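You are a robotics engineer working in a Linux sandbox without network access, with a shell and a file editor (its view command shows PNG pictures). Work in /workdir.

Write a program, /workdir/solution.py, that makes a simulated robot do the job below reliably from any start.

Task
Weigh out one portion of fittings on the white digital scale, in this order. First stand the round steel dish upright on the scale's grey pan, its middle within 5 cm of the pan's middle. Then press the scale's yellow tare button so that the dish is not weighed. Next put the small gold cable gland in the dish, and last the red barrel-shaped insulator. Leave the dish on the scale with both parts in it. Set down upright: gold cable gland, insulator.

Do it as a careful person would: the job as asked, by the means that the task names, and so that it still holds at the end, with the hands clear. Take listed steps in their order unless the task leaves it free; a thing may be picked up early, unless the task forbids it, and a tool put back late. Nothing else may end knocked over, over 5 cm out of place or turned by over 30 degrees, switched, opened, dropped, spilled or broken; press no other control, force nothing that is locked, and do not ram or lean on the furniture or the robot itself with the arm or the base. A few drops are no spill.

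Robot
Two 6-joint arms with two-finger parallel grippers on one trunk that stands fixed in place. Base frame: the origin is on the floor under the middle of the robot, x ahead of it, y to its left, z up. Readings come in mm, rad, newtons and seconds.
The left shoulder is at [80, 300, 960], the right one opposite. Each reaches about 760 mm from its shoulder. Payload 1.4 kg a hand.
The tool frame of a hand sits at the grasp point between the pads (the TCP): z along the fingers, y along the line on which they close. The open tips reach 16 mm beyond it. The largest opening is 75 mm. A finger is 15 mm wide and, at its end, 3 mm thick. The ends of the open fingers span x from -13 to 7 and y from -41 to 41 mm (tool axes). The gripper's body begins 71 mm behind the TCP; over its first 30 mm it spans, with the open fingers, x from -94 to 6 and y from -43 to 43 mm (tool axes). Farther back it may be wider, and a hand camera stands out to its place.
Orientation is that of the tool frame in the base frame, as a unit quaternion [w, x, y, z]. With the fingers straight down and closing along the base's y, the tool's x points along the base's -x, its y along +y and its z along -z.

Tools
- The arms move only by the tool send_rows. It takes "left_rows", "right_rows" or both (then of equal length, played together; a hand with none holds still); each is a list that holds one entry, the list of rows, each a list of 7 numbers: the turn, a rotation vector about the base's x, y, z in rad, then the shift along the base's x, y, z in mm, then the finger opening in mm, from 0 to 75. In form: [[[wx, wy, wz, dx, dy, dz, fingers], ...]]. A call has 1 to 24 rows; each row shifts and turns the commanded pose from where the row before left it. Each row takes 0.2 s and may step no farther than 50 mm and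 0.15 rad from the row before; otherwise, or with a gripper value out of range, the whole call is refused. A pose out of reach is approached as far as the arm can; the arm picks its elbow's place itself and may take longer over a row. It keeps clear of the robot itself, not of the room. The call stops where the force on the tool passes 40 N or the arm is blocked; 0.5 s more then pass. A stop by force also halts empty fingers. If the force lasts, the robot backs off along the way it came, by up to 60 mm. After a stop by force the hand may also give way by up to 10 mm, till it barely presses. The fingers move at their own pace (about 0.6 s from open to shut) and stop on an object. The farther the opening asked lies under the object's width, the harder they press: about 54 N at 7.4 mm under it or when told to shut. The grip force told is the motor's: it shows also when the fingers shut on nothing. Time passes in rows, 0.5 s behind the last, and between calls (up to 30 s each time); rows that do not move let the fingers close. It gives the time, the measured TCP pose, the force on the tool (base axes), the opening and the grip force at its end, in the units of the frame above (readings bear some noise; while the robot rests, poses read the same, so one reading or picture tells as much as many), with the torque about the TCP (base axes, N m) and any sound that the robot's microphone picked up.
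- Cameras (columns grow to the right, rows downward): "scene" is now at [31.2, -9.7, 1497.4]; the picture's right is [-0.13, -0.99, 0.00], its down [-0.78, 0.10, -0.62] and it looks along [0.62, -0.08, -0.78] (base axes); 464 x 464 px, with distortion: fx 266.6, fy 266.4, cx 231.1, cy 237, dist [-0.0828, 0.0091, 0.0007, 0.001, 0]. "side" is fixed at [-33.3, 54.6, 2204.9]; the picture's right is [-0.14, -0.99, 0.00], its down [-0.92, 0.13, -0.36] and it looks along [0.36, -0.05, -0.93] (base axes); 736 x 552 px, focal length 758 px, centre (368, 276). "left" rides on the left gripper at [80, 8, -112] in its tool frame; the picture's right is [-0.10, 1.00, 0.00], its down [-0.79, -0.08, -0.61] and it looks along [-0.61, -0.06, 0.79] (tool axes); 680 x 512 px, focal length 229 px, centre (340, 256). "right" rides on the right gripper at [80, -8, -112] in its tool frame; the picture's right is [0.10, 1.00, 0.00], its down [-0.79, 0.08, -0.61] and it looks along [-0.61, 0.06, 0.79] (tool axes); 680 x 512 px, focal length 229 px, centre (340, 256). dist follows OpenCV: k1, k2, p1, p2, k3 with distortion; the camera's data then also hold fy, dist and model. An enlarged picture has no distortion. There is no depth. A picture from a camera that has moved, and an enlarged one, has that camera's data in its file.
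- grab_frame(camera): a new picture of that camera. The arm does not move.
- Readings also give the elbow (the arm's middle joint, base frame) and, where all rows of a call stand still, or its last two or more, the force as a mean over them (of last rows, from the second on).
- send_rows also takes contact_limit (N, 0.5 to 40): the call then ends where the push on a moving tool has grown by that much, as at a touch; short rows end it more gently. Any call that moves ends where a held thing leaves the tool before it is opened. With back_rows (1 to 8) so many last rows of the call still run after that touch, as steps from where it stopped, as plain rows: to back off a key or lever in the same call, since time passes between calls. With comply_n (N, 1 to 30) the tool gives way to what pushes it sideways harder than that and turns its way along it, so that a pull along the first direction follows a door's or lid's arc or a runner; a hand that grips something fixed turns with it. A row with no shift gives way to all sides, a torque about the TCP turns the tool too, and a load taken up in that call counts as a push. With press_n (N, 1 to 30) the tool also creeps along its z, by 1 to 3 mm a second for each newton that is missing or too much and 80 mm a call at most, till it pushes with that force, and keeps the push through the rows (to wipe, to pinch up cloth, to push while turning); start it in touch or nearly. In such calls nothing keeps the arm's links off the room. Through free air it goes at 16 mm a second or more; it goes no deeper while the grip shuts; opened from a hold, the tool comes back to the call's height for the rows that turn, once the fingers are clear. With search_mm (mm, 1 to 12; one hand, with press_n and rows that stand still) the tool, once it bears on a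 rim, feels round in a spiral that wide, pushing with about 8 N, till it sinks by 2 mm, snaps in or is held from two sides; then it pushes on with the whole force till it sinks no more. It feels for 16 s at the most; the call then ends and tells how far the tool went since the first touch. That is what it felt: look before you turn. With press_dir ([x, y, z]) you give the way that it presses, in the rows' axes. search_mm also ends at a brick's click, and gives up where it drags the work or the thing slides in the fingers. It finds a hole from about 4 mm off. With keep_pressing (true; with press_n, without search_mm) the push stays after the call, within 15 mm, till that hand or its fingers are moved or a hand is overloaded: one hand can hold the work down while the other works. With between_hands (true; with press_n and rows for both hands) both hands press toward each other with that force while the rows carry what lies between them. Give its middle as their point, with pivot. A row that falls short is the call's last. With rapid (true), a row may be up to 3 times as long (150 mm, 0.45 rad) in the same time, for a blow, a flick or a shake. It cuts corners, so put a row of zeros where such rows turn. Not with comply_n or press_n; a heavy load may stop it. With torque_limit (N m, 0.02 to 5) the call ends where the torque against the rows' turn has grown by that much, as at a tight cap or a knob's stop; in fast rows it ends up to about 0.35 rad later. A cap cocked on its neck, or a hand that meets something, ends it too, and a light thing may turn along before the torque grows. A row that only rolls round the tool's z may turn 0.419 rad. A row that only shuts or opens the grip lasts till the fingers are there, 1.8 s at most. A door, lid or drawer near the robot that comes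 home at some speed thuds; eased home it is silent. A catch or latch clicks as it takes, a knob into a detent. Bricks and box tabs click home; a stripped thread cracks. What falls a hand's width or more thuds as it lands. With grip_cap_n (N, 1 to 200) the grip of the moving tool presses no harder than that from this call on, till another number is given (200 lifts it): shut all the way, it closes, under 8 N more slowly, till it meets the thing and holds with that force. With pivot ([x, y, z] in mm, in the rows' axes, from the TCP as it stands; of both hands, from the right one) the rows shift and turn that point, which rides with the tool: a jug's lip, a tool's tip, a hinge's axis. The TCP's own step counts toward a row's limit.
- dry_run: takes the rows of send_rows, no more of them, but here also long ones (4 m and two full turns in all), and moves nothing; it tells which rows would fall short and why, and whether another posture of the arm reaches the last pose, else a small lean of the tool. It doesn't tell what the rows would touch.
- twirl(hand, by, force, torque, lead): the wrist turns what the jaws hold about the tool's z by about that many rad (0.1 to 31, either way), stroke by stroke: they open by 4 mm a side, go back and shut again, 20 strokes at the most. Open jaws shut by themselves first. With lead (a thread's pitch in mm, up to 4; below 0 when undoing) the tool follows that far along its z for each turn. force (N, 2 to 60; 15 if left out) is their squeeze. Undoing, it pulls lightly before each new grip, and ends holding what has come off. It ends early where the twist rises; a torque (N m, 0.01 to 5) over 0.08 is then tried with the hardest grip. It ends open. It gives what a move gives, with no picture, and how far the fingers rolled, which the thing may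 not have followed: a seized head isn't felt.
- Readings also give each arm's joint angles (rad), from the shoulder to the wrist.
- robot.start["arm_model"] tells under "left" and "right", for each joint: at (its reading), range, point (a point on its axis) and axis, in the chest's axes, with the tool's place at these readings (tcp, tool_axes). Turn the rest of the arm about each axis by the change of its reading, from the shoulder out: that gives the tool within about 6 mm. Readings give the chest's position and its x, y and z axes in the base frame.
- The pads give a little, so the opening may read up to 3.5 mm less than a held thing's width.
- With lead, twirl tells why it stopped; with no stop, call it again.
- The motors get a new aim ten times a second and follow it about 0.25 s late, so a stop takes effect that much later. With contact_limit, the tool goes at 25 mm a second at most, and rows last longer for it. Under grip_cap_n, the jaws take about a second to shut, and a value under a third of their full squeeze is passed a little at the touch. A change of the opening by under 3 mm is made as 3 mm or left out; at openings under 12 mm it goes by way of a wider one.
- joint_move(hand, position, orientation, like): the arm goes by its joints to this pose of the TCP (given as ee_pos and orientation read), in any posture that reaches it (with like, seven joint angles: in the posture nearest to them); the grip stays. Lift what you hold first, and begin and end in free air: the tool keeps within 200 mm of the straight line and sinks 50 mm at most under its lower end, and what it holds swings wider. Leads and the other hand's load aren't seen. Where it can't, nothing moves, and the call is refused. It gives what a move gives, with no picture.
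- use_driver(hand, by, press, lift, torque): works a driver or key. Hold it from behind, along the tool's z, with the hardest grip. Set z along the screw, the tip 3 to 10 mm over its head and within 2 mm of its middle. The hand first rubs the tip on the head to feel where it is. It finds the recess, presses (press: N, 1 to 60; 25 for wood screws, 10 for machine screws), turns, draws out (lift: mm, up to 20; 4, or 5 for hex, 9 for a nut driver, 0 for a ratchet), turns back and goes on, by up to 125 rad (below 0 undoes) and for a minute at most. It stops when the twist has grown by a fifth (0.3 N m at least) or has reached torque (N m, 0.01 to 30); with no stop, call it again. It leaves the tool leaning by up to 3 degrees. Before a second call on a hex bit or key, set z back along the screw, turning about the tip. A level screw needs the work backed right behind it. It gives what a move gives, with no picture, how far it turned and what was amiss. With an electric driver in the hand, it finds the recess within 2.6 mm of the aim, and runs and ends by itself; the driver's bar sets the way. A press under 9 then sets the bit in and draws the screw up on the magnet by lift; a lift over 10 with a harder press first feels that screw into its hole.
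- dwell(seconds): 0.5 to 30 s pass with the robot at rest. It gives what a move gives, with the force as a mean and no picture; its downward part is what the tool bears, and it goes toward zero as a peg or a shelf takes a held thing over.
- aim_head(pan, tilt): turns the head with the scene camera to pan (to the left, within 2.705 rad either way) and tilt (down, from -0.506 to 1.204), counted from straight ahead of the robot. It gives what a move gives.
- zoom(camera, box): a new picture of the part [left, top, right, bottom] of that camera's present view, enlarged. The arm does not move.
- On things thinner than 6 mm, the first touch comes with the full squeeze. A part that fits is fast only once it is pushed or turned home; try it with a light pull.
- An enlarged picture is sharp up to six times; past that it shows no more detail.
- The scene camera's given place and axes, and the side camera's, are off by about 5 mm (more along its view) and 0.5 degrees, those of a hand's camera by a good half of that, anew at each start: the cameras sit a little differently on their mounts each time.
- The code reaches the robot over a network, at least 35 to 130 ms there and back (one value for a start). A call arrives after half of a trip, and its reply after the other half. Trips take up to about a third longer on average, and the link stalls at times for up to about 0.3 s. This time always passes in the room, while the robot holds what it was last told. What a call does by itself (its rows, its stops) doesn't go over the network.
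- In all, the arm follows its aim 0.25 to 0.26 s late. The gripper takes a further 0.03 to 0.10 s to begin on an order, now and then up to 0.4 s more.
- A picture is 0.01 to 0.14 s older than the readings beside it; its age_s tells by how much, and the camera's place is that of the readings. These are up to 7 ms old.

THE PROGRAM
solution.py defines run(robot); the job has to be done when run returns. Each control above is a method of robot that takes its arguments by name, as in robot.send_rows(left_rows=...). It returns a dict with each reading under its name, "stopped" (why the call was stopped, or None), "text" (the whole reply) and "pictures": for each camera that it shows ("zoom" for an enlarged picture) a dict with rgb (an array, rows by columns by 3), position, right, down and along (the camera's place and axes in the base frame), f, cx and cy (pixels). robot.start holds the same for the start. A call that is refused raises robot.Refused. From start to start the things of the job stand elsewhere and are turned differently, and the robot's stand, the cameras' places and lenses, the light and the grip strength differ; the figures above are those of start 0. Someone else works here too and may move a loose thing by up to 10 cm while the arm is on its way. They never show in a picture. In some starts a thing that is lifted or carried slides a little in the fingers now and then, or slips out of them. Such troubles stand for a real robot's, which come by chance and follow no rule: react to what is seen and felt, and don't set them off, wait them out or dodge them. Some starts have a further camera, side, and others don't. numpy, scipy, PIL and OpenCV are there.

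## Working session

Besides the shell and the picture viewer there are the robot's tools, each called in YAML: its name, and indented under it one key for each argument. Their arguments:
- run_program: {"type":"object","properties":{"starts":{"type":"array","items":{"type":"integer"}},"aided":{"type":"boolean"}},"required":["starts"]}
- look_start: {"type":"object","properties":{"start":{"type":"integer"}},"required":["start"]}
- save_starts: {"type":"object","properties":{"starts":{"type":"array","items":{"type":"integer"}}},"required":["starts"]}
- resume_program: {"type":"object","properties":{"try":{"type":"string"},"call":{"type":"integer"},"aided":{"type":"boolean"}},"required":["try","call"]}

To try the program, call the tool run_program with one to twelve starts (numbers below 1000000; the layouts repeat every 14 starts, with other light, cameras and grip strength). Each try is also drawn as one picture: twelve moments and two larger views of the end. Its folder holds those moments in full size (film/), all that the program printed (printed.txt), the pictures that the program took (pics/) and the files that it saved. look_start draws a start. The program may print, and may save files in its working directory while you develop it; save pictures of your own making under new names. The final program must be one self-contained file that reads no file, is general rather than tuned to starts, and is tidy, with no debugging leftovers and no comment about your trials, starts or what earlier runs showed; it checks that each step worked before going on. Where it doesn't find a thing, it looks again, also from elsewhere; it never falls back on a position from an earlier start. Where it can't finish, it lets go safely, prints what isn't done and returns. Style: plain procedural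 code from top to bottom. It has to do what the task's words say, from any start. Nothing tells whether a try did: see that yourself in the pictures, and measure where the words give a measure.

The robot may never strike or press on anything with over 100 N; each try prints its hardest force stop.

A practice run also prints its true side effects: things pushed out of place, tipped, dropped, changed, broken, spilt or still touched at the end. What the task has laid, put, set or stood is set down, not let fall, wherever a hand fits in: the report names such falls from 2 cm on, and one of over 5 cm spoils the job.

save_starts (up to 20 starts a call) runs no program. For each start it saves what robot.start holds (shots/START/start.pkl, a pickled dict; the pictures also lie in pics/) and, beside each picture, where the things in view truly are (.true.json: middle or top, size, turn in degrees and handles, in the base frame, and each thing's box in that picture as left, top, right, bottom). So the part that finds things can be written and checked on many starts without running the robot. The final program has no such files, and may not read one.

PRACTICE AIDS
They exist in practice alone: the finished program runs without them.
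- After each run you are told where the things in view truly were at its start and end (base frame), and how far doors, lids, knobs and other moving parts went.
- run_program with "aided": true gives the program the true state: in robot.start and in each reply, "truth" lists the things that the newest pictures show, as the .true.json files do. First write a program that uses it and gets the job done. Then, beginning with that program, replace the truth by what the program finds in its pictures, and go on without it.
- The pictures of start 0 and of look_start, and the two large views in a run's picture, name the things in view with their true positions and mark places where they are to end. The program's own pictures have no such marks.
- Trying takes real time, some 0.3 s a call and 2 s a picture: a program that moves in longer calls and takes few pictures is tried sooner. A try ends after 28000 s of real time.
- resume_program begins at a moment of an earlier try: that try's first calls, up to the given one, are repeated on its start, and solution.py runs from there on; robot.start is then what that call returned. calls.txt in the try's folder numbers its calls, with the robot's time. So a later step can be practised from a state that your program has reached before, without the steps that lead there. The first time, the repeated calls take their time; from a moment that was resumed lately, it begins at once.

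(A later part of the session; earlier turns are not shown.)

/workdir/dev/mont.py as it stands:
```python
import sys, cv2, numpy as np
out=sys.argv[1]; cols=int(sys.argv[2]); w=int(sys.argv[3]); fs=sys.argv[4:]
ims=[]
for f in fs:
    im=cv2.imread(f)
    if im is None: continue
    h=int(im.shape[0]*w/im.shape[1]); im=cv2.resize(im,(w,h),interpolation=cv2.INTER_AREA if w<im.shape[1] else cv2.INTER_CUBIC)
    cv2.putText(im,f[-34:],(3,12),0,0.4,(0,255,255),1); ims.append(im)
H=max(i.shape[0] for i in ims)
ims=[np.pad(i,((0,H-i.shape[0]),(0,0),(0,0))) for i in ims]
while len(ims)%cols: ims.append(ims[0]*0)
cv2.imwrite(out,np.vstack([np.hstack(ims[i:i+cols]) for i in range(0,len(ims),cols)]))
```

View /workdir/dev/m1.png

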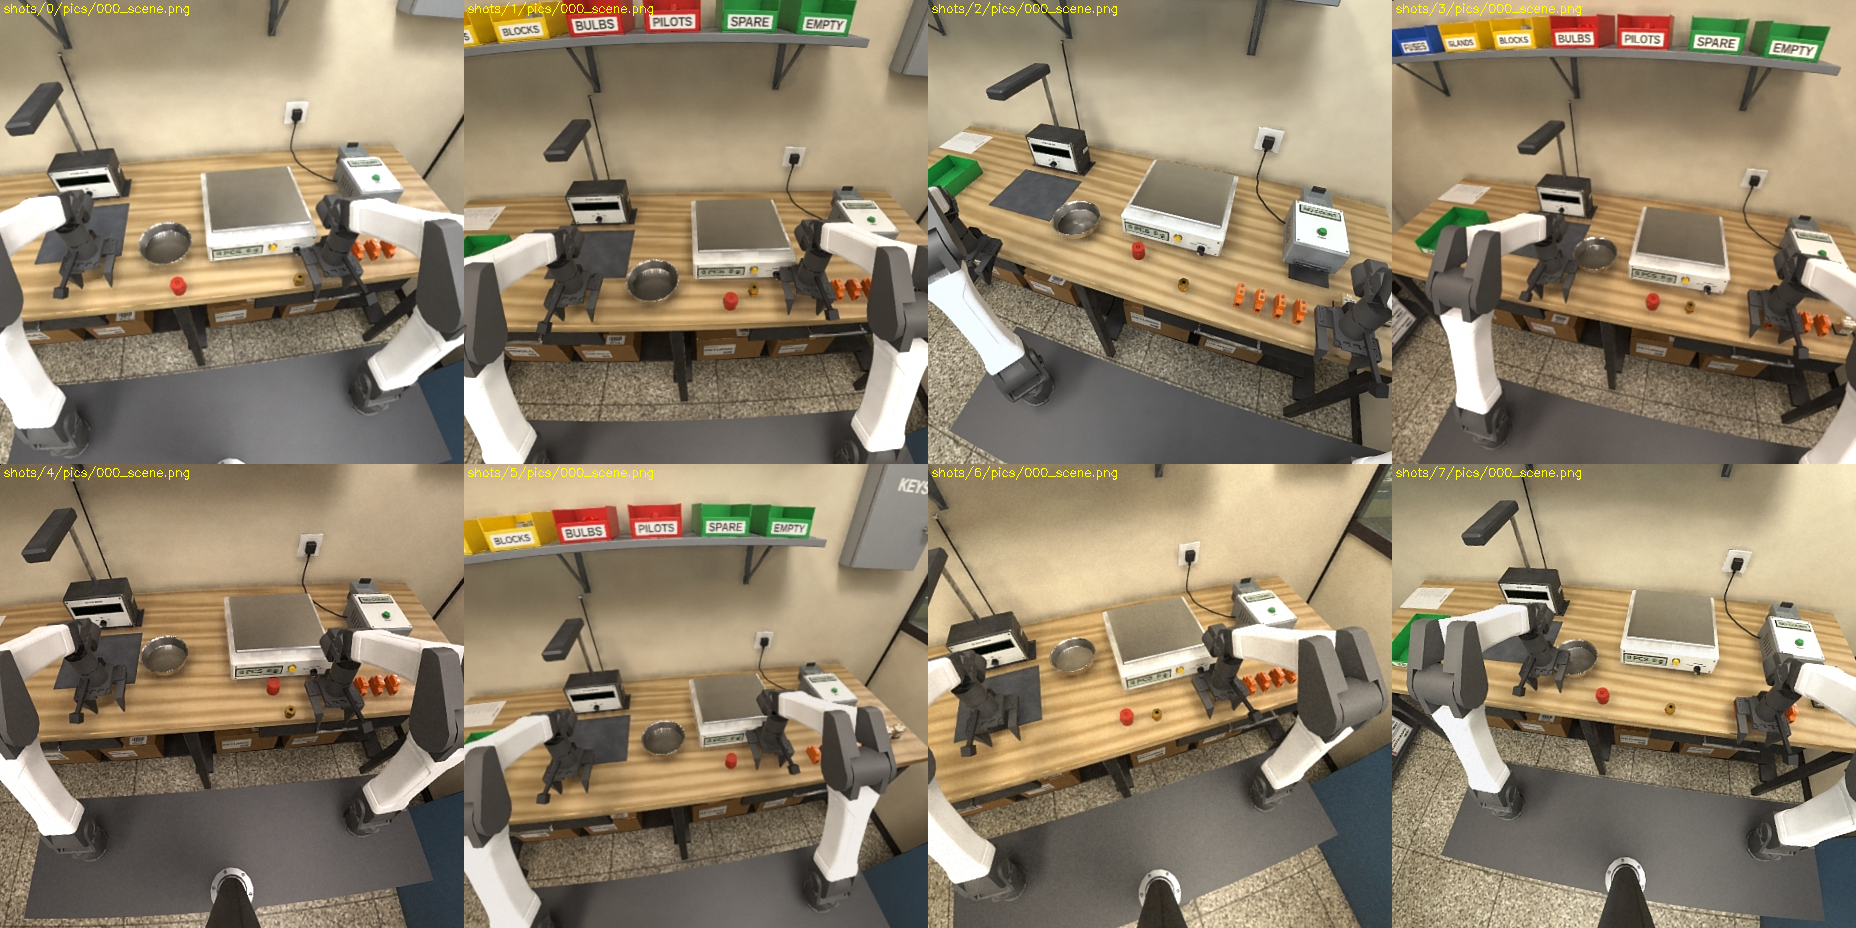

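View /workdir/dev/m2.png

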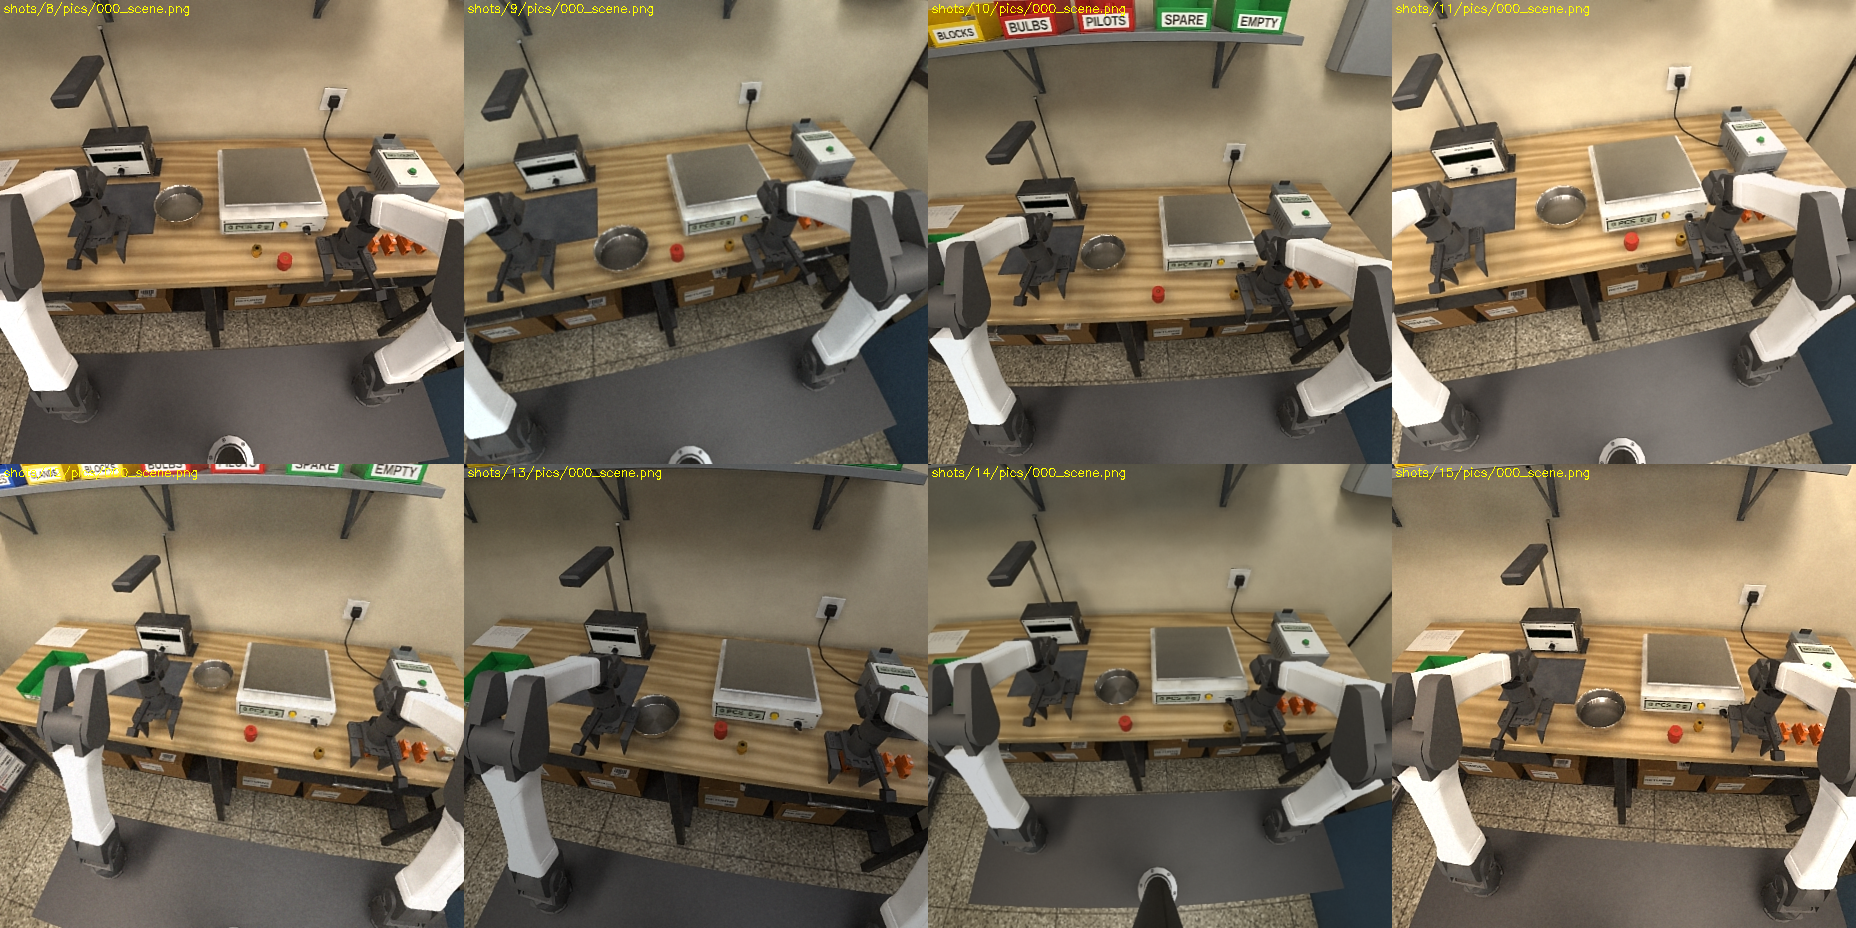

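```bash
cd /workdir; python3 - <<'E'
import cv2, json, numpy as np
ims=[]
for i in [1,2,4,8]:
    im=cv2.imread(f'shots/{i}/pics/000_side.png')
    ims.append(im)
cv2.imwrite('dev/m1.png',np.vstack([np.hstack(ims[:2]),np.hstack(ims[2:])]))
E
cat > /workdir/solution.py <<'E'
import numpy as np, pickle
def run(robot):
    print([m for m in dir(robot) if not m.startswith('_')])
    print(robot.start.get('truth'))
    r=robot.send_rows(left_rows=[[[0,0,0,0,0,40,75]]*5], right_rows=[[[0,0,0,0,0,40,75]]*5])
    print(r['text']); print(r.keys(), r['pictures'].keys())
    r=robot.aim_head(pan=-0.1,tilt=0.85)
    print(r['text']); print(r.keys(), r['pictures'].keys())
    r=robot.zoom(camera='scene',box=[130,150,330,310])
    print(r['text']); print({k:{a:(b if a!='rgb' else b.shape) for a,b in p.items()} for k,p in r['pictures'].items()})
    r=robot.zoom(camera='scene',box=[220,210,300,290])
    print(r['text']); print({k:{a:(b if a!='rgb' else b.shape) for a,b in p.items()} for k,p in r['pictures'].items()})
    r=robot.zoom(camera='scene',box=[130,210,210,290])
    r=robot.zoom(camera='right',box=[240,180,440,330])
    print(r['text']); print({k:{a:(b if a!='rgb' else b.shape) for a,b in p.items()} for k,p in r['pictures'].items()})
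    r=robot.grab_frame(camera='right')
    print(r['text'])
    r=robot.dry_run(right_rows=[[[0,0,0,300,150,0,75],[0,0,0,100,0,0,75],[0,0,0,50,0,0,75],[0,0,0,50,0,0,75]]])
    print(r)
    r=robot.dwell(seconds=1)
    print(r)
E
```

```text
(no output)
```

View /workdir/dev/m1.png

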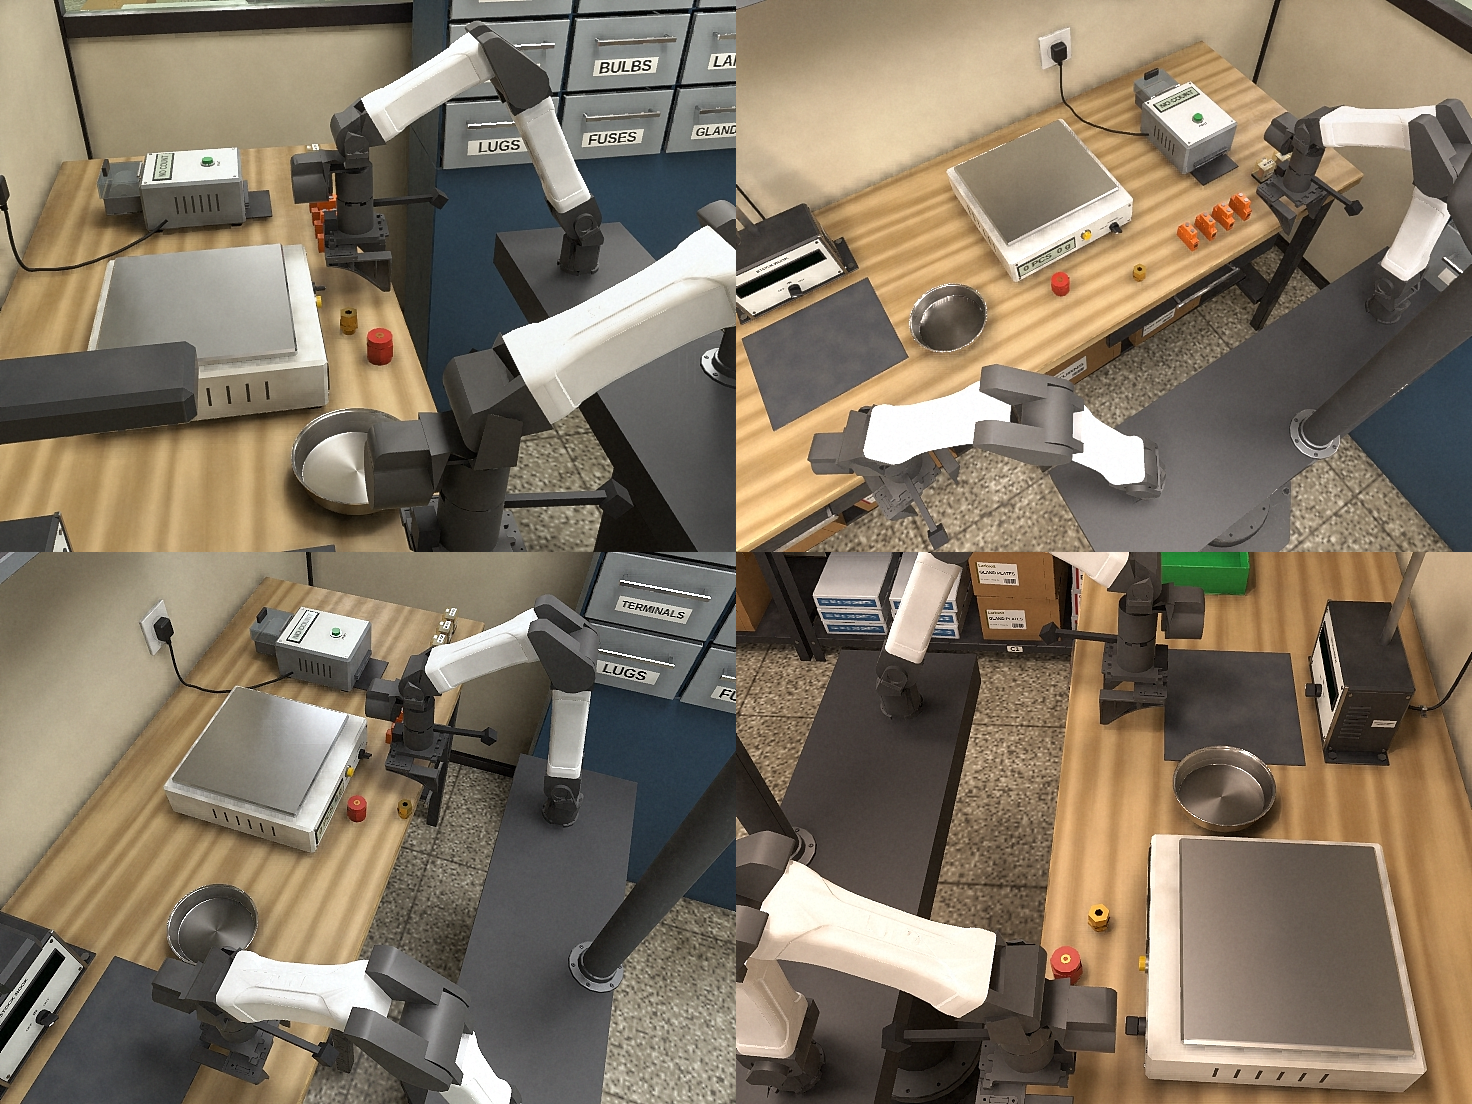

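run_program:
  starts: [1]
  aided: true

```text
start 1: the program ran to its end; ended at 4 s after 9 calls; force stops 0; side effects: none; picture: runs/002_start1/film.png
truly, at the start (base frame, mm): steel parts dish middle [507.0, 110.0, 881.0], turned -62.0 degrees; counting scale pan top [685.0, -157.0, 957.0], turned -90.0 degrees; counting scale tare button middle [519.0, -182.0, 914.0], slid to -0.0 (shut 0.0, open 4.0); gold cable gland middle [474.0, -177.0, 877.0], turned -157.0 degrees; parts dish top [507.0, 110.0, 874.0], turned -62.0 degrees; busbar insulator middle [440.0, -107.0, 880.0], turned -157.0 degrees; article dial middle [515.0, -252.0, 892.0], turned to 0.0 degrees (shut 0.0, open 120.0); terminal block middle [465.0, -420.0, 885.0], turned -90.0 degrees; terminal block middle [465.0, -470.0, 885.0], turned -90.0 degrees; terminal block middle [465.0, -520.0, 885.0], turned -90.0 degrees; store counter second drawer middle [588.0, -425.0, 735.0], slid to 0.0 (shut 0.0, open 360.0); terminal block middle [465.0, -570.0, 885.0], turned -90.0 degrees; counting scale middle [675.0, -157.0, 908.0], turned -90.0 degrees; store counter first drawer middle [588.0, 525.0, 735.0], slid to 0.0 (shut 0.0, open 360.0); booking dial middle [785.0, 330.0, 898.0], turned to -0.0 degrees (shut 0.0, open 120.0); ticket printer print button middle [675.0, -600.0, 966.0], slid to -0.0 (shut 0.0, open 4.0)
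truly, at the end (base frame, mm): steel parts dish middle [507.0, 110.0, 881.0], turned -62.0 degrees; counting scale pan top [685.0, -157.0, 957.0], turned -90.0 degrees; counting scale tare button middle [519.0, -182.0, 914.0], slid to -0.0 (shut 0.0, open 4.0); gold cable gland middle [474.0, -177.0, 877.0], turned -157.0 degrees; parts dish top [507.0, 110.0, 874.0], turned -62.0 degrees; busbar insulator middle [440.0, -107.0, 880.0], turned -157.0 degrees; article dial middle [515.0, -252.0, 892.0], turned to 0.0 degrees (shut 0.0, open 120.0); terminal block middle [465.0, -420.0, 885.0], turned -90.0 degrees; terminal block middle [465.0, -470.0, 885.0], turned -90.0 degrees; terminal block middle [465.0, -520.0, 885.0], turned -90.0 degrees; terminal block middle [465.0, -570.0, 885.0], turned -90.0 degrees; counting scale middle [675.0, -157.0, 908.0], turned -90.0 degrees; store counter second drawer middle [588.0, -425.0, 735.0], slid to 0.0 (shut 0.0, open 360.0); white-tab relay middle [465.0, -637.0, 888.0], turned -90.0 degrees; store counter first drawer middle [588.0, 525.0, 735.0], slid to 0.0 (shut 0.0, open 360.0); booking dial middle [785.0, 330.0, 898.0], turned to -0.0 degrees (shut 0.0, open 120.0)
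truly, parts that move: counting scale tare button slides from 0 (shut) to 4 (open) mm: -0 at the start, -0 to -0 on the way, -0 at the end; article dial turns from 0 (shut) to 120 (open) degrees: 0 at the start, 0 to 0 on the way, 0 at the end; store counter second drawer slides from 0 (shut) to 360 (open) mm: 0 at the start, 0 to 0 on the way, 0 at the end; store counter first drawer slides from 0 (shut) to 360 (open) mm: 0 at the start, 0 to 0 on the way, 0 at the end; booking dial turns from 0 (shut) to 120 (open) degrees: -0 at the start, -0 to -0 on the way, -0 at the end; ticket printer print button slides from 0 (shut) to 4 (open) mm: -0 at the start, -0 to -0 on the way, -0 at the end
'centre': [507.0, 110.0, 881.0], 'size': [150.0, 146.0, 42.0], 'yaw': -62.0, 'tilt': 0, 'foot_top_z': [860.0, 902.0]}, {'name': 'counting scale pan', 'top': [685.0, -157.0, 957.0], 'size': [250.0, 230.0], 'yaw': -90.0}, {'name': 'counting scale tare button', 'centre': [519.0, -182.0, 914.0], 'handles': [[514.0, -182.0, 914.0]], 'moves': 'slides', 'axis': [1.0, 0.0, 0.0], 'now': -0.0, 'shut_open': [0.0, 4.0]}, {'name': 'gold cable gland', 'centre': [474.0, -177.0, 877.0], 'size': [28.0, 24.0, 35.0], 'yaw': -157.0, 'tilt': 0, 'foot_top_z': [860.0, 895.0]}, {'name': 'parts dish', 'top': [507.0, 110.0, 874.0], 'size': [94.0, 94.0], 'yaw': -62.0}, {'name': 'busbar insulator', 'centre': [440.0, -107.0, 880.0], 'size': [42.0, 36.0, 40.0], 'yaw': -157.0, 'tilt': 0, 'foot_top_z': [860.0, 900.0]}, {'name': 'article dial', 'centre': [515.0, -252.0, 892.0], 'handles': [[508.0, -252.0, 892.0]], 'moves': 'turns', 'axis': [1.0, 0.0, 0.0], 'pivot': [525.0, -252.0, 892.0], 'now': 0.0, 'shut_open': [0.0, 120.0]}, {'name': 'terminal block', 'centre': [465.0, -420.0, 885.0], 'size': [16.0, 56.0, 50.0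], 'yaw': -90.0, 'tilt': 0, 'foot_top_z': [860.0, 910.0]}, {'name': 'terminal block', 'centre': [465.0, -470.0, 885.0], 'size': [16.0, 56.0, 50.0], 'yaw': -90.0, 'tilt': 0, 'foot_top_z': [860.0, 910.0]}, {'name': 'terminal block', 'centre': [465.0, -520.0, 885.0], 'size': [16.0, 56.0, 50.0], 'yaw': -90.0, 'tilt': 0, 'foot_top_z': [860.0, 910.0]}, {'name': 'terminal block', 'centre': [465.0, -570.0, 885.0], 'size': [16.0, 56.0, 50.0], 'yaw': -90.0, 'tilt': 0, 'foot_top_z': [860.0, 910.0]}, {'name': 'counting scale', 'centre': [675.0, -157.0, 908.0], 'size': [300.0, 300.0, 97.0], 'yaw': -90.0, 'tilt': 0, 'foot_top_z': [860.0, 957.0]}, {'name': 'store counter second drawer', 'centre': [588.0, -425.0, 735.0], 'handles': [[375.0, -425.0, 783.0]], 'moves': 'slides', 'axis': [-1.0, 0.0, 0.0], 'now': 0.0, 'shut_open': [0.0, 360.0]}, {'name': 'white-tab relay', 'centre': [465.0, -637.0, 888.0], 'size': [34.0, 34.0, 57.0], 'yaw': -90.0, 'tilt': 0, 'foot_top_z': [860.0, 917.0]}, {'name': 'store counter first drawer', 'centre': [588.0, 525.0, 735.0], 'handles': [[375.0, 525.0, 783.0]], 'moves': 'slides', 'axis': [-1.0, 0.0, 0.0], 'now': 0.0, 'shut_open': [0.0, 360.0]}, {'name': 'booking dial', 'centre': [785.0, 330.0, 898.0], 'handles': [[778.0, 330.0, 898.0]], 'moves': 'turns', 'axis': [1.0, 0.0, 0.0], 'pivot': [795.0, 330.0, 898.0], 'now': -0.0, 'shut_open': [0.0, 120.0]}], 'pictures': {}}
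```

```bash
cd /workdir; ls runs runs/002_start1 runs/002_start1/*/; cut -c1-900 runs/002_start1/printed.txt; cat runs/002_start1/calls.txt | cut -c1-200
```

```text
runs:
002_start1

runs/002_start1:
calls.txt
film
film.png
pics
printed.txt
solution.py

runs/002_start1/film/:
00_0s.png
01_0s.png
02_0s.png
03_0s.png
04_0s.png
05_0s.png
06_4s.png
07_4s.png
08_4s.png
09_4s.png
10_4s.png
11_4s.png

runs/002_start1/pics/:
000_left.json
000_left.png
000_right.json
000_right.png
000_scene.json
000_scene.png
000_side.json
000_side.png
003_zoom.json
003_zoom.png
004_zoom.json
004_zoom.png
005_zoom.json
005_zoom.png
006_zoom.json
006_zoom.png
007_right.json
007_right.png
['Refused', 'start']
[{'name': 'steel parts dish', 'centre': [507.0, 110.0, 881.0], 'size': [150.0, 146.0, 42.0], 'yaw': -62.0, 'tilt': 0, 'foot_top_z': [860.0, 902.0]}, {'name': 'counting scale pan', 'top': [685.0, -157.0, 957.0], 'size': [250.0, 230.0], 'yaw': -90.0}, {'name': 'counting scale tare button', 'centre': [519.0, -182.0, 914.0], 'handles': [[514.0, -182.0, 914.0]], 'moves': 'slides', 'axis': [1.0, 0.0, 0.0], 'now': -0.0, 'shut_open': [0.0, 4.0]}, {'name': 'gold cable gland', 'centre': [474.0, -177.0, 877.0], 'size': [28.0, 24.0, 35.0], 'yaw': -157.0, 'tilt': 0, 'foot_top_z': [860.0, 895.0]}, {'name': 'parts dish', 'top': [507.0, 110.0, 874.0], 'size': [94.0, 94.0], 'yaw': -62.0}, {'name': 'busbar insulator', 'centre': [440.0, -107.0, 880.0], 'size': [42.0, 36.0, 40.0], 'yaw': -157.0, 'tilt': 0, 'foot_top_z': [860.0, 900.0]}, {'name': 'article dial', 'centre': [515.0, -252.0, 892.0], 'handles': [
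time_s: 1.3
left_ee_pos: [391.7, 302.5, 1004.7]
left_orientation: [-0.01, 0.002, 1.0, 0.004]
left_wrist_force: [4.6, -0.2, 1.6]
left_wrist_torque: [0.02, 0.11, -0.07]
left_finger_gap: 74.9
left_gripper_force: 0.1
left_joint angles: [-0.002, 0.44, 0.0, 1.192, 1.531, 1.58, -0.007]
left_elbow: [192.1, 300.0, 1199.0]
left hand out of reach, approached as far as the arm can: row 3 (row 3: joint 4 at its end (1 is at the shoulder); short by 4.0 mm and 0.0 rad)
right_ee_pos: [396.2, -300.4, 1001.9]
right_orientation: [0.0, -0.005, 1.0, -0.002]
right_wrist_force: [-5.0, 0.3, -3.1]
right_wrist_torque: [0.02, -0.02, -0.04]
right_finger_gap: 74.9
right_gripper_force: 0.1
right_joint angles: [0.002, 0.435, 0.0, 1.206, 1.501, 1.576, -0.007]
right_elbow: [191.1, -299.9, 1199.1]
left joints allow a turn about the tool's z of: [2.094, -2.094]
right joints allow a turn about the tool's z of: [2.094, -2.094]
chest position: [0.1, 0.2, 960.0]
chest axes: [[1.0, 0.0, 0.0], [0.0, 1.0, 0.0], [0.0, 0.0, 1.0]]
head pan, tilt: [-0.026, 0.764]
dict_keys(['stopped', 'text', 'time_s', 'left_ee_pos', 'left_orientation', 'left_wrist_force', 'left_wrist_torque', 'left_finger_gap', 'left_gripper_force', 'left_joint angles', 'left_elbow', 'left hand out of reach, approached as far as the arm can', 'right_ee_pos', 'right_orientation', 'right_wrist_force', 'right_wrist_torque', 'right_finger_gap', 'right_gripper_force', 'right_joint angles', 'right_elbow', "left joints allow a turn about the tool's z of", "right joints allow a turn about the tool's z of", 'chest position', 'chest axes', 'head pan, tilt', 'truth', 'pictures']) dict_keys([])
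time_s: 2.4
left_ee_pos: [391.6, 302.9, 1004.6]
left_orientation: [-0.01, 0.002, 1.0, 0.004]
left_wrist_force: [0.9, -1.0, 0.8]
left_wrist_torque: [0.01, 0.01, 0.0]
left_finger_gap: 74.9
left_gripper_force: 0.1
left_joint angles: [-0.003, 0.44, 0.0, 1.192, 1.531, 1.58, -0.007]
left_elbow: [192.1, 300.0, 1199.0]
right_ee_pos: [396.5, -300.4, 1002.8]
right_orientation: [0.002, -0.005, 1.0, -0.003]
right_wrist_force: [-3.2, -0.3, -2.6]
right_wrist_torque: [0.01, 0.0, -0.05]
right_finger_gap: 74.9
right_gripper_force: 0.2
right_joint angles: [0.002, 0.435, 0.0, 1.201, 1.503, 1.576, -0.007]
right_elbow: [191.1, -299.9, 1199.1]
chest position: [0.1, 0.2, 960.0]
chest axes: [[1.0, 0.0, 0.0], [0.0, 1.0, 0.0], [0.0, 0.0, 1.0]]
head pan, tilt: [-0.099, 0.848]
dict_keys(['stopped', 'text', 'time_s', 'left_ee_pos', 'left_orientation', 'left_wrist_force', 'left_wrist_torque', 'left_finger_gap', 'left_gripper_force', 'left_joint angles', 'left_elbow', 'right_ee_pos', 'right_orientation', 'right_wrist_force', 'right_wrist_torque', 'right_finger_gap', 'right_gripper_force', 'right_joint angles', 'right_elbow', 'chest position', 'chest axes', 'head pan, tilt', 'truth', 'pictures']) dict_keys([])
2.27 times; it has an f, cx and cy of its own
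{'zoom': {'position': array([  34.2,   -8.1, 1501.3]), 'right': array([-0.0997, -0.995 ,  0.    ]), 'down': array([-0.7466,  0.0748, -0.6611]), 'along': array([ 0.6578, -0.0659, -0.7503]), 'f': 604.9, 'cx': 234.8, 'cy': 248.6, 'age_s': 0.017, 'rgb': (464, 464, 3)}}
5.75 times; it has an f, cx and cy of its own
{'zoom': {'position': array([  34.2,   -8.1, 1501.3]), 'right': array([-0.0998, -0.995 ,  0.    ]), 'down': array([-0.7466,  0.0748, -0.6611]), 'along': array([ 0.6578, -0.0659, -0.7503]), 'f': 1533.1, 'cx': 64.2, 'cy': 156.6, 'age_s': 0.034, 'rgb': (464, 464, 3)}}
3.40 times; it has an f, cx and cy of its own
{'zoom': {'position': array([ 315.7, -309.3, 1113.4]), 'right': array([-0.1067,  0.9942, -0.0065]), 'down': array([0.7835, 0.0881, 0.6151]), 'along': array([ 0.6122,  0.0605, -0.7884]), 'f': 779.0, 'cx': 340.0, 'cy': 259.4, 'age_s': 0.028, 'rgb': (512, 680, 3)}}
taken
{'stopped': None, 'text': 'right hand would fall short: row 1, 2, 3, 4 (row 1: joint 4 at its end (1 is at the shoulder); short by 320.0 mm and 0.0 rad; no clear posture reaches the last pose from here)', 'right hand would fall short': 'row 1, 2, 3, 4 (row 1: joint 4 at its end (1 is at the shoulder); short by 320.0 mm and 0.0 rad; no clear posture reaches the last pose from here)', 'truth': [{'name': 'steel parts dish', 'centre': [507.0, 110.0, 881.0], 'size': [150.0, 146.0, 42.0], 'yaw': -62.0, 'tilt': 0, 'foot_top_z': [860.0, 902.0]}, {'name': 'counting scale pan', 'top': [685.0, -157.0, 957.0], 'size': [250.0, 230.0], 'yaw': -90.0}, {'name': 'counting scale tare button', 'centre': [519.0, -182.0, 914.0], 'handles': [[514.0, -182.0, 914.0]], 'moves': 'slides', 'axis': [1.0, 0.0, 0.0], 'now': -0.0, 'shut_open': [0.0, 4.0]}, {'name': 'gold cable gland', 'centre': [474.0, -177.0, 877.0],
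{'stopped': None, 'text': 'time_s: 4.2\nleft_ee_pos: [391.6, 302.9, 1004.6]\nleft_orientation: [-0.01, 0.002, 1.0, 0.004]\nleft_wrist_force: [0.3, -0.1, -1.4]\nleft_mean force: [0.7, -0.5, -0.62]\nleft_wrist_torque: [0.0, 0.03, 0.05]\nleft_finger_gap: 74.9\nleft_gripper_force: 0.0\nleft_joint angles: [-0.003, 0.44, 0.0, 1.192, 1.531, 1.58, -0.007]\nleft_elbow: [192.1, 300.0, 1199.0]\nright_ee_pos: [396.5, -300.4, 1002.8]\nright_orientation: [0.002, -0.005, 1.0, -0.003]\nright_wrist_force: [-3.0, 0.2, -0.9]\nright_mean force: [-2.81, 0.37, -2.09]\nright_wrist_torque: [-0.01, -0.02, 0.01]\nright_finger_gap: 74.9\nright_gripper_force: 0.1\nright_joint angles: [0.002, 0.435, 0.0, 1.201, 1.503, 1.576, -0.007]\nright_elbow: [191.1, -299.9, 1199.1]\nchest position: [0.1, 0.2, 960.0]\nchest axes: [[1.0, 0.0, 0.0], [0.0, 1.0, 0.0], [0.0, 0.0, 1.0]]\nhead pan, tilt: [-0.099, 0.848]', 'time_s': 4.2
1 1.3 s send_rows
2 2.4 s aim_head
3 2.4 s zoom
4 2.5 s zoom
5 2.5 s zoom
6 2.5 s zoom
7 2.6 s grab_frame
8 2.6 s dry_run
9 4.2 s dwell
```

```bash
cd /workdir; python3 dev/mont.py dev/m1.png 3 600 runs/002_start1/pics/00{3,4,5,6}_zoom.png runs/002_start1/pics/007_right.png runs/002_start1/pics/000_right.png
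```

```text
(no output)
```

View /workdir/dev/m1.png

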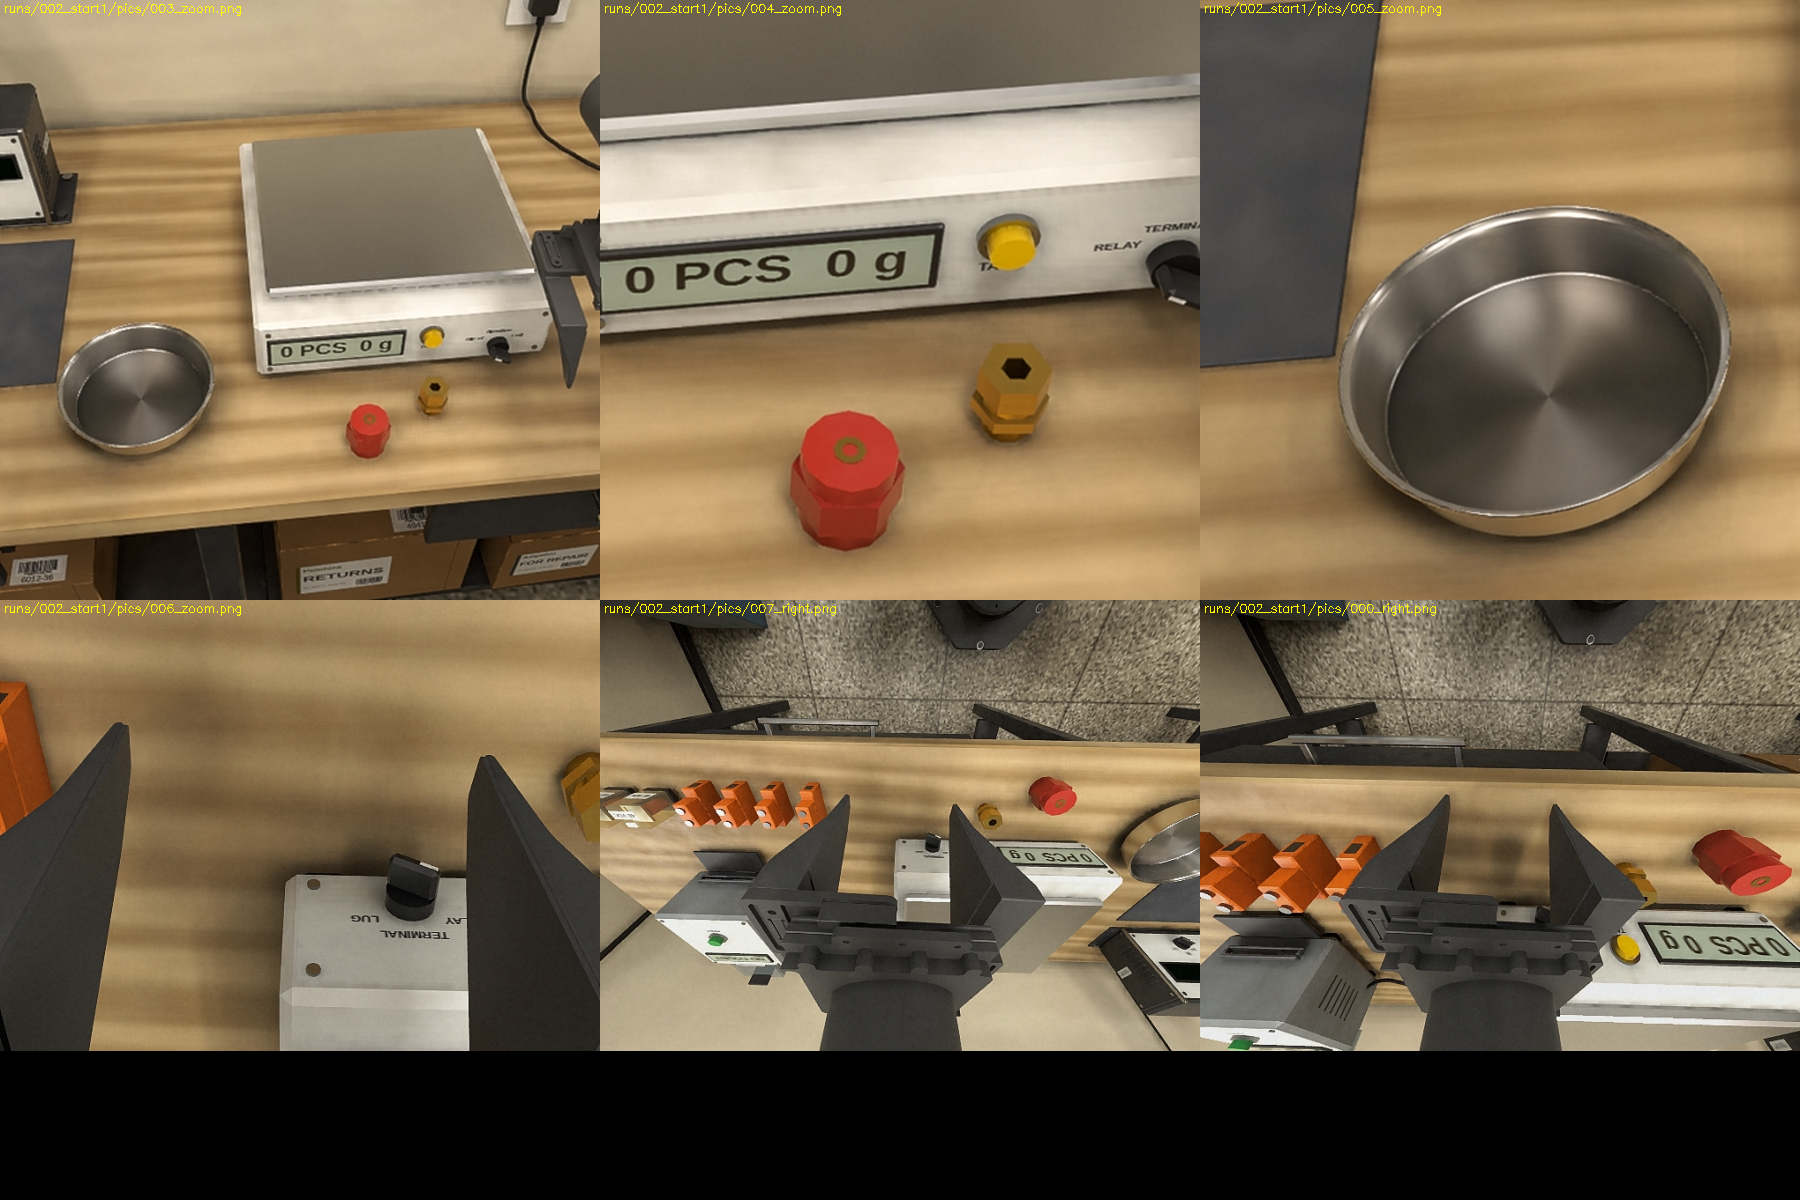

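```bash
cd /workdir; cat > dev/kin.py <<'E'
import numpy as np, pickle
from scipy.spatial.transform import Rotation as Rot
def fk(model, q):
    R=np.eye(3); t=np.zeros(3); pts=[]
    for a0,p,ax,a in zip(model['at'],model['point'],model['axis'],q):
        p=np.array(p,float); ax=np.array(ax,float)
        pts.append((R@p+t, R@ax))
        if not ax.any(): continue
        Ri=Rot.from_rotvec(ax/np.linalg.norm(ax)*(a-a0)).as_matrix()
        t=R@(p-Ri@p)+t; R=R@Ri
    return R@np.array(model['tcp'])+t, R@np.array(model['tool_axes']).T, pts
if __name__=='__main__':
    np.set_printoptions(precision=3,suppress=True)
    for i in (0,2):
      s=pickle.load(open(f'shots/{i}/start.pkl','rb'))
      for h in ('left','right'):
        m=s['arm_model'][h]
        p,R,pts=fk(m,[0,0,0,0,0,np.pi/2,0])
        print(h,p,'\n',R, m['range'])
        for a in pts: print('  ',*a)
E
python3 dev/kin.py
```

```text
left [ 63.937 300.036 749.344] 
 [[ 1. -0.  0.]
 [ 0.  1.  0.]
 [ 0. -0.  1.]] [[-2.58309, 3.01942], [-1.53589, 2.05949], [0.0, 0.0], [0.03491, 3.05433], [-1.53589, 1.53589], [0.03491, 3.10669], [-2.05949, 2.05949]]
   [ 60.  300.  -40.9] [ 0.  0. -1.]
   [ 80.    299.987   0.   ] [-0.  1.  0.]
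   [ 80.    299.987   0.   ] [0. 0. 0.]
   [ 79.971 299.996 263.991] [-0.  1. -0.]
   [ 19.956 299.934 509.015] [-0.  1. -0.]
   [-19.583 300.002 582.994] [-1. -0. -0.]
   [ 20.    299.975 618.316] [-0. -0. -1.]
right [  63.878 -299.944  749.267] 
 [[ 1. -0. -0.]
 [ 0.  1.  0.]
 [ 0. -0.  1.]] [[-2.58309, 3.01942], [-1.53589, 2.05949], [0.0, 0.0], [0.03491, 3.05433], [-1.53589, 1.53589], [0.03491, 3.10669], [-2.05949, 2.05949]]
   [  60.  -300.   -40.9] [0. 0. 1.]
   [  80.    -299.995    0.   ] [-0.  1.  0.]
   [  80.    -299.995    0.   ] [0. 0. 0.]
   [  80.008 -300.007  263.994] [-0.  1.  0.]
   [  19.972 -299.998  508.9  ] [-0.  1.  0.]
   [ -19.528 -299.992  582.915] [1. 0. 0.]
   [  19.965 -299.949  618.202] [-0.  0.  1.]
left [ 63.971 300.054 749.28 ] 
 [[ 1.  0. -0.]
 [-0.  1.  0.]
 [ 0. -0.  1.]] [[-2.58309, 3.01942], [-1.53589, 2.05949], [0.0, 0.0], [0.03491, 3.05433], [-1.53589, 1.53589], [0.03491, 3.10669], [-2.05949, 2.05949]]
   [ 60.  300.  -40.9] [ 0.  0. -1.]
   [ 80.025 299.98    0.   ] [0. 1. 0.]
   [ 80.025 299.98    0.   ] [0. 0. 0.]
   [ 79.992 299.941 263.987] [ 0.  1. -0.]
   [ 19.949 299.996 508.967] [ 0.  1. -0.]
   [-19.6   299.988 582.958] [-1. -0. -0.]
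   [ 19.966 299.995 618.273] [ 0. -0. -1.]
right [  64.026 -299.985  749.315] 
 [[ 1.  0.  0.]
 [-0.  1.  0.]
 [-0. -0.  1.]] [[-2.58309, 3.01942], [-1.53589, 2.05949], [0.0, 0.0], [0.03491, 3.05433], [-1.53589, 1.53589], [0.03491, 3.10669], [-2.05949, 2.05949]]
   [  60.  -300.   -40.9] [0. 0. 1.]
   [  80.    -299.955    0.   ] [0. 1. 0.]
   [  80.    -299.955    0.   ] [0. 0. 0.]
   [  80.014 -299.971  264.007] [ 0.  1. -0.]
   [  20.011 -299.933  508.975] [ 0.  1. -0.]
   [ -19.471 -299.94   583.008] [ 1. -0. -0.]
   [  20.027 -299.966  618.279] [0. 0. 1.]
```

```bash
cd /workdir; cat > dev/base.py <<'E'
import numpy as np, cv2, pickle, json
from scipy.spatial.transform import Rotation as Rot
np.set_printoptions(precision=2,suppress=True,linewidth=160)
def orient(heading,tilt,roll=0.0):
    return (Rot.from_euler('ZYZ',[heading,180-tilt,roll],degrees=True)).as_matrix()
def pose_of(r,h):
    w,x,y,z=r[h+'_orientation']
    return np.array(r[h+'_ee_pos'],float), Rot.from_quat([x,y,z,w]).as_matrix()
def rows_between(p0,R0,p1,R1,grip,step=30,turn=0.12):
    w=Rot.from_matrix(R1@R0.T).as_rotvec(); d=np.array(p1)-p0
    n=int(max(1,np.ceil(np.linalg.norm(d)/step),np.ceil(np.linalg.norm(w)/turn)))
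    return [[*map(float,w/n),*map(float,d/n),float(grip)]]*n
E
cat dev/base.py > solution.py; cat >> solution.py <<'E'
def run(robot):
    r=robot.start
    h='right'
    cp,cR=pose_of(r,h)
    log=[]
    def go(p,R,grip=75,**k):
        nonlocal cp,cR,r
        rows=rows_between(cp,cR,p,R,grip)
        for i in range(0,len(rows),24):
            r=robot.send_rows(**{h+'_rows':[rows[i:i+24]]},**k)
        cp,cR=np.array(p,float),R
        mp,mR=pose_of(r,h)
        print('cmd',cp,'err',mp-cp,np.degrees(Rot.from_matrix(mR@cR.T).as_rotvec()),'F',r[h+'_wrist_force'],r['stopped'],[v for k,v in r.items() if 'reach' in k], r[h+'_joint angles'])
    def snap(*cams):
        for c in cams:
            g=robot.grab_frame(camera=c)
            log.append((c,{k:v for k,v in g.items() if k!='pictures'},{k:v for k,v in g['pictures'][c].items() if k!='rgb'},{k:v for k,v in r.items() if k!='pictures'}))
    go(cp+[0,0,90],cR)
    go([420,-300,1020],orient(0,50))
    snap('right','side')
    g=robot.zoom(camera='side',box=[200,0,600,300])
    for i in range(3): go(cp,cR)
    for i in range(4): go(cp+[0,0,2],cR)
    for i in range(4): go(cp+[0,2,0],cR)
    for i in range(4): go(cp+[-2,0,0],cR)
    go([420,-177,1000],orient(18,50)); snap('right','scene')
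    go([430,-177,940],orient(18,50)); snap('right','scene')
    g=robot.zoom(camera='side',box=[250,100,600,400])
    go([430,-177,940],orient(18,50),0); snap('right')
    go([430,-177,940],orient(18,50),40); snap('right')
    go([430,-177,1060],orient(18,50),40); snap('right')
    go([600,-177,1060],orient(18,60),40); snap('right','scene','side')
    go([450,60,1000],orient(40,50),40); snap('right','scene','side')
    print(log[0][1]['truth'])
    pickle.dump(log,open('log.pkl','wb'))
E
```

```text
(no output)
```

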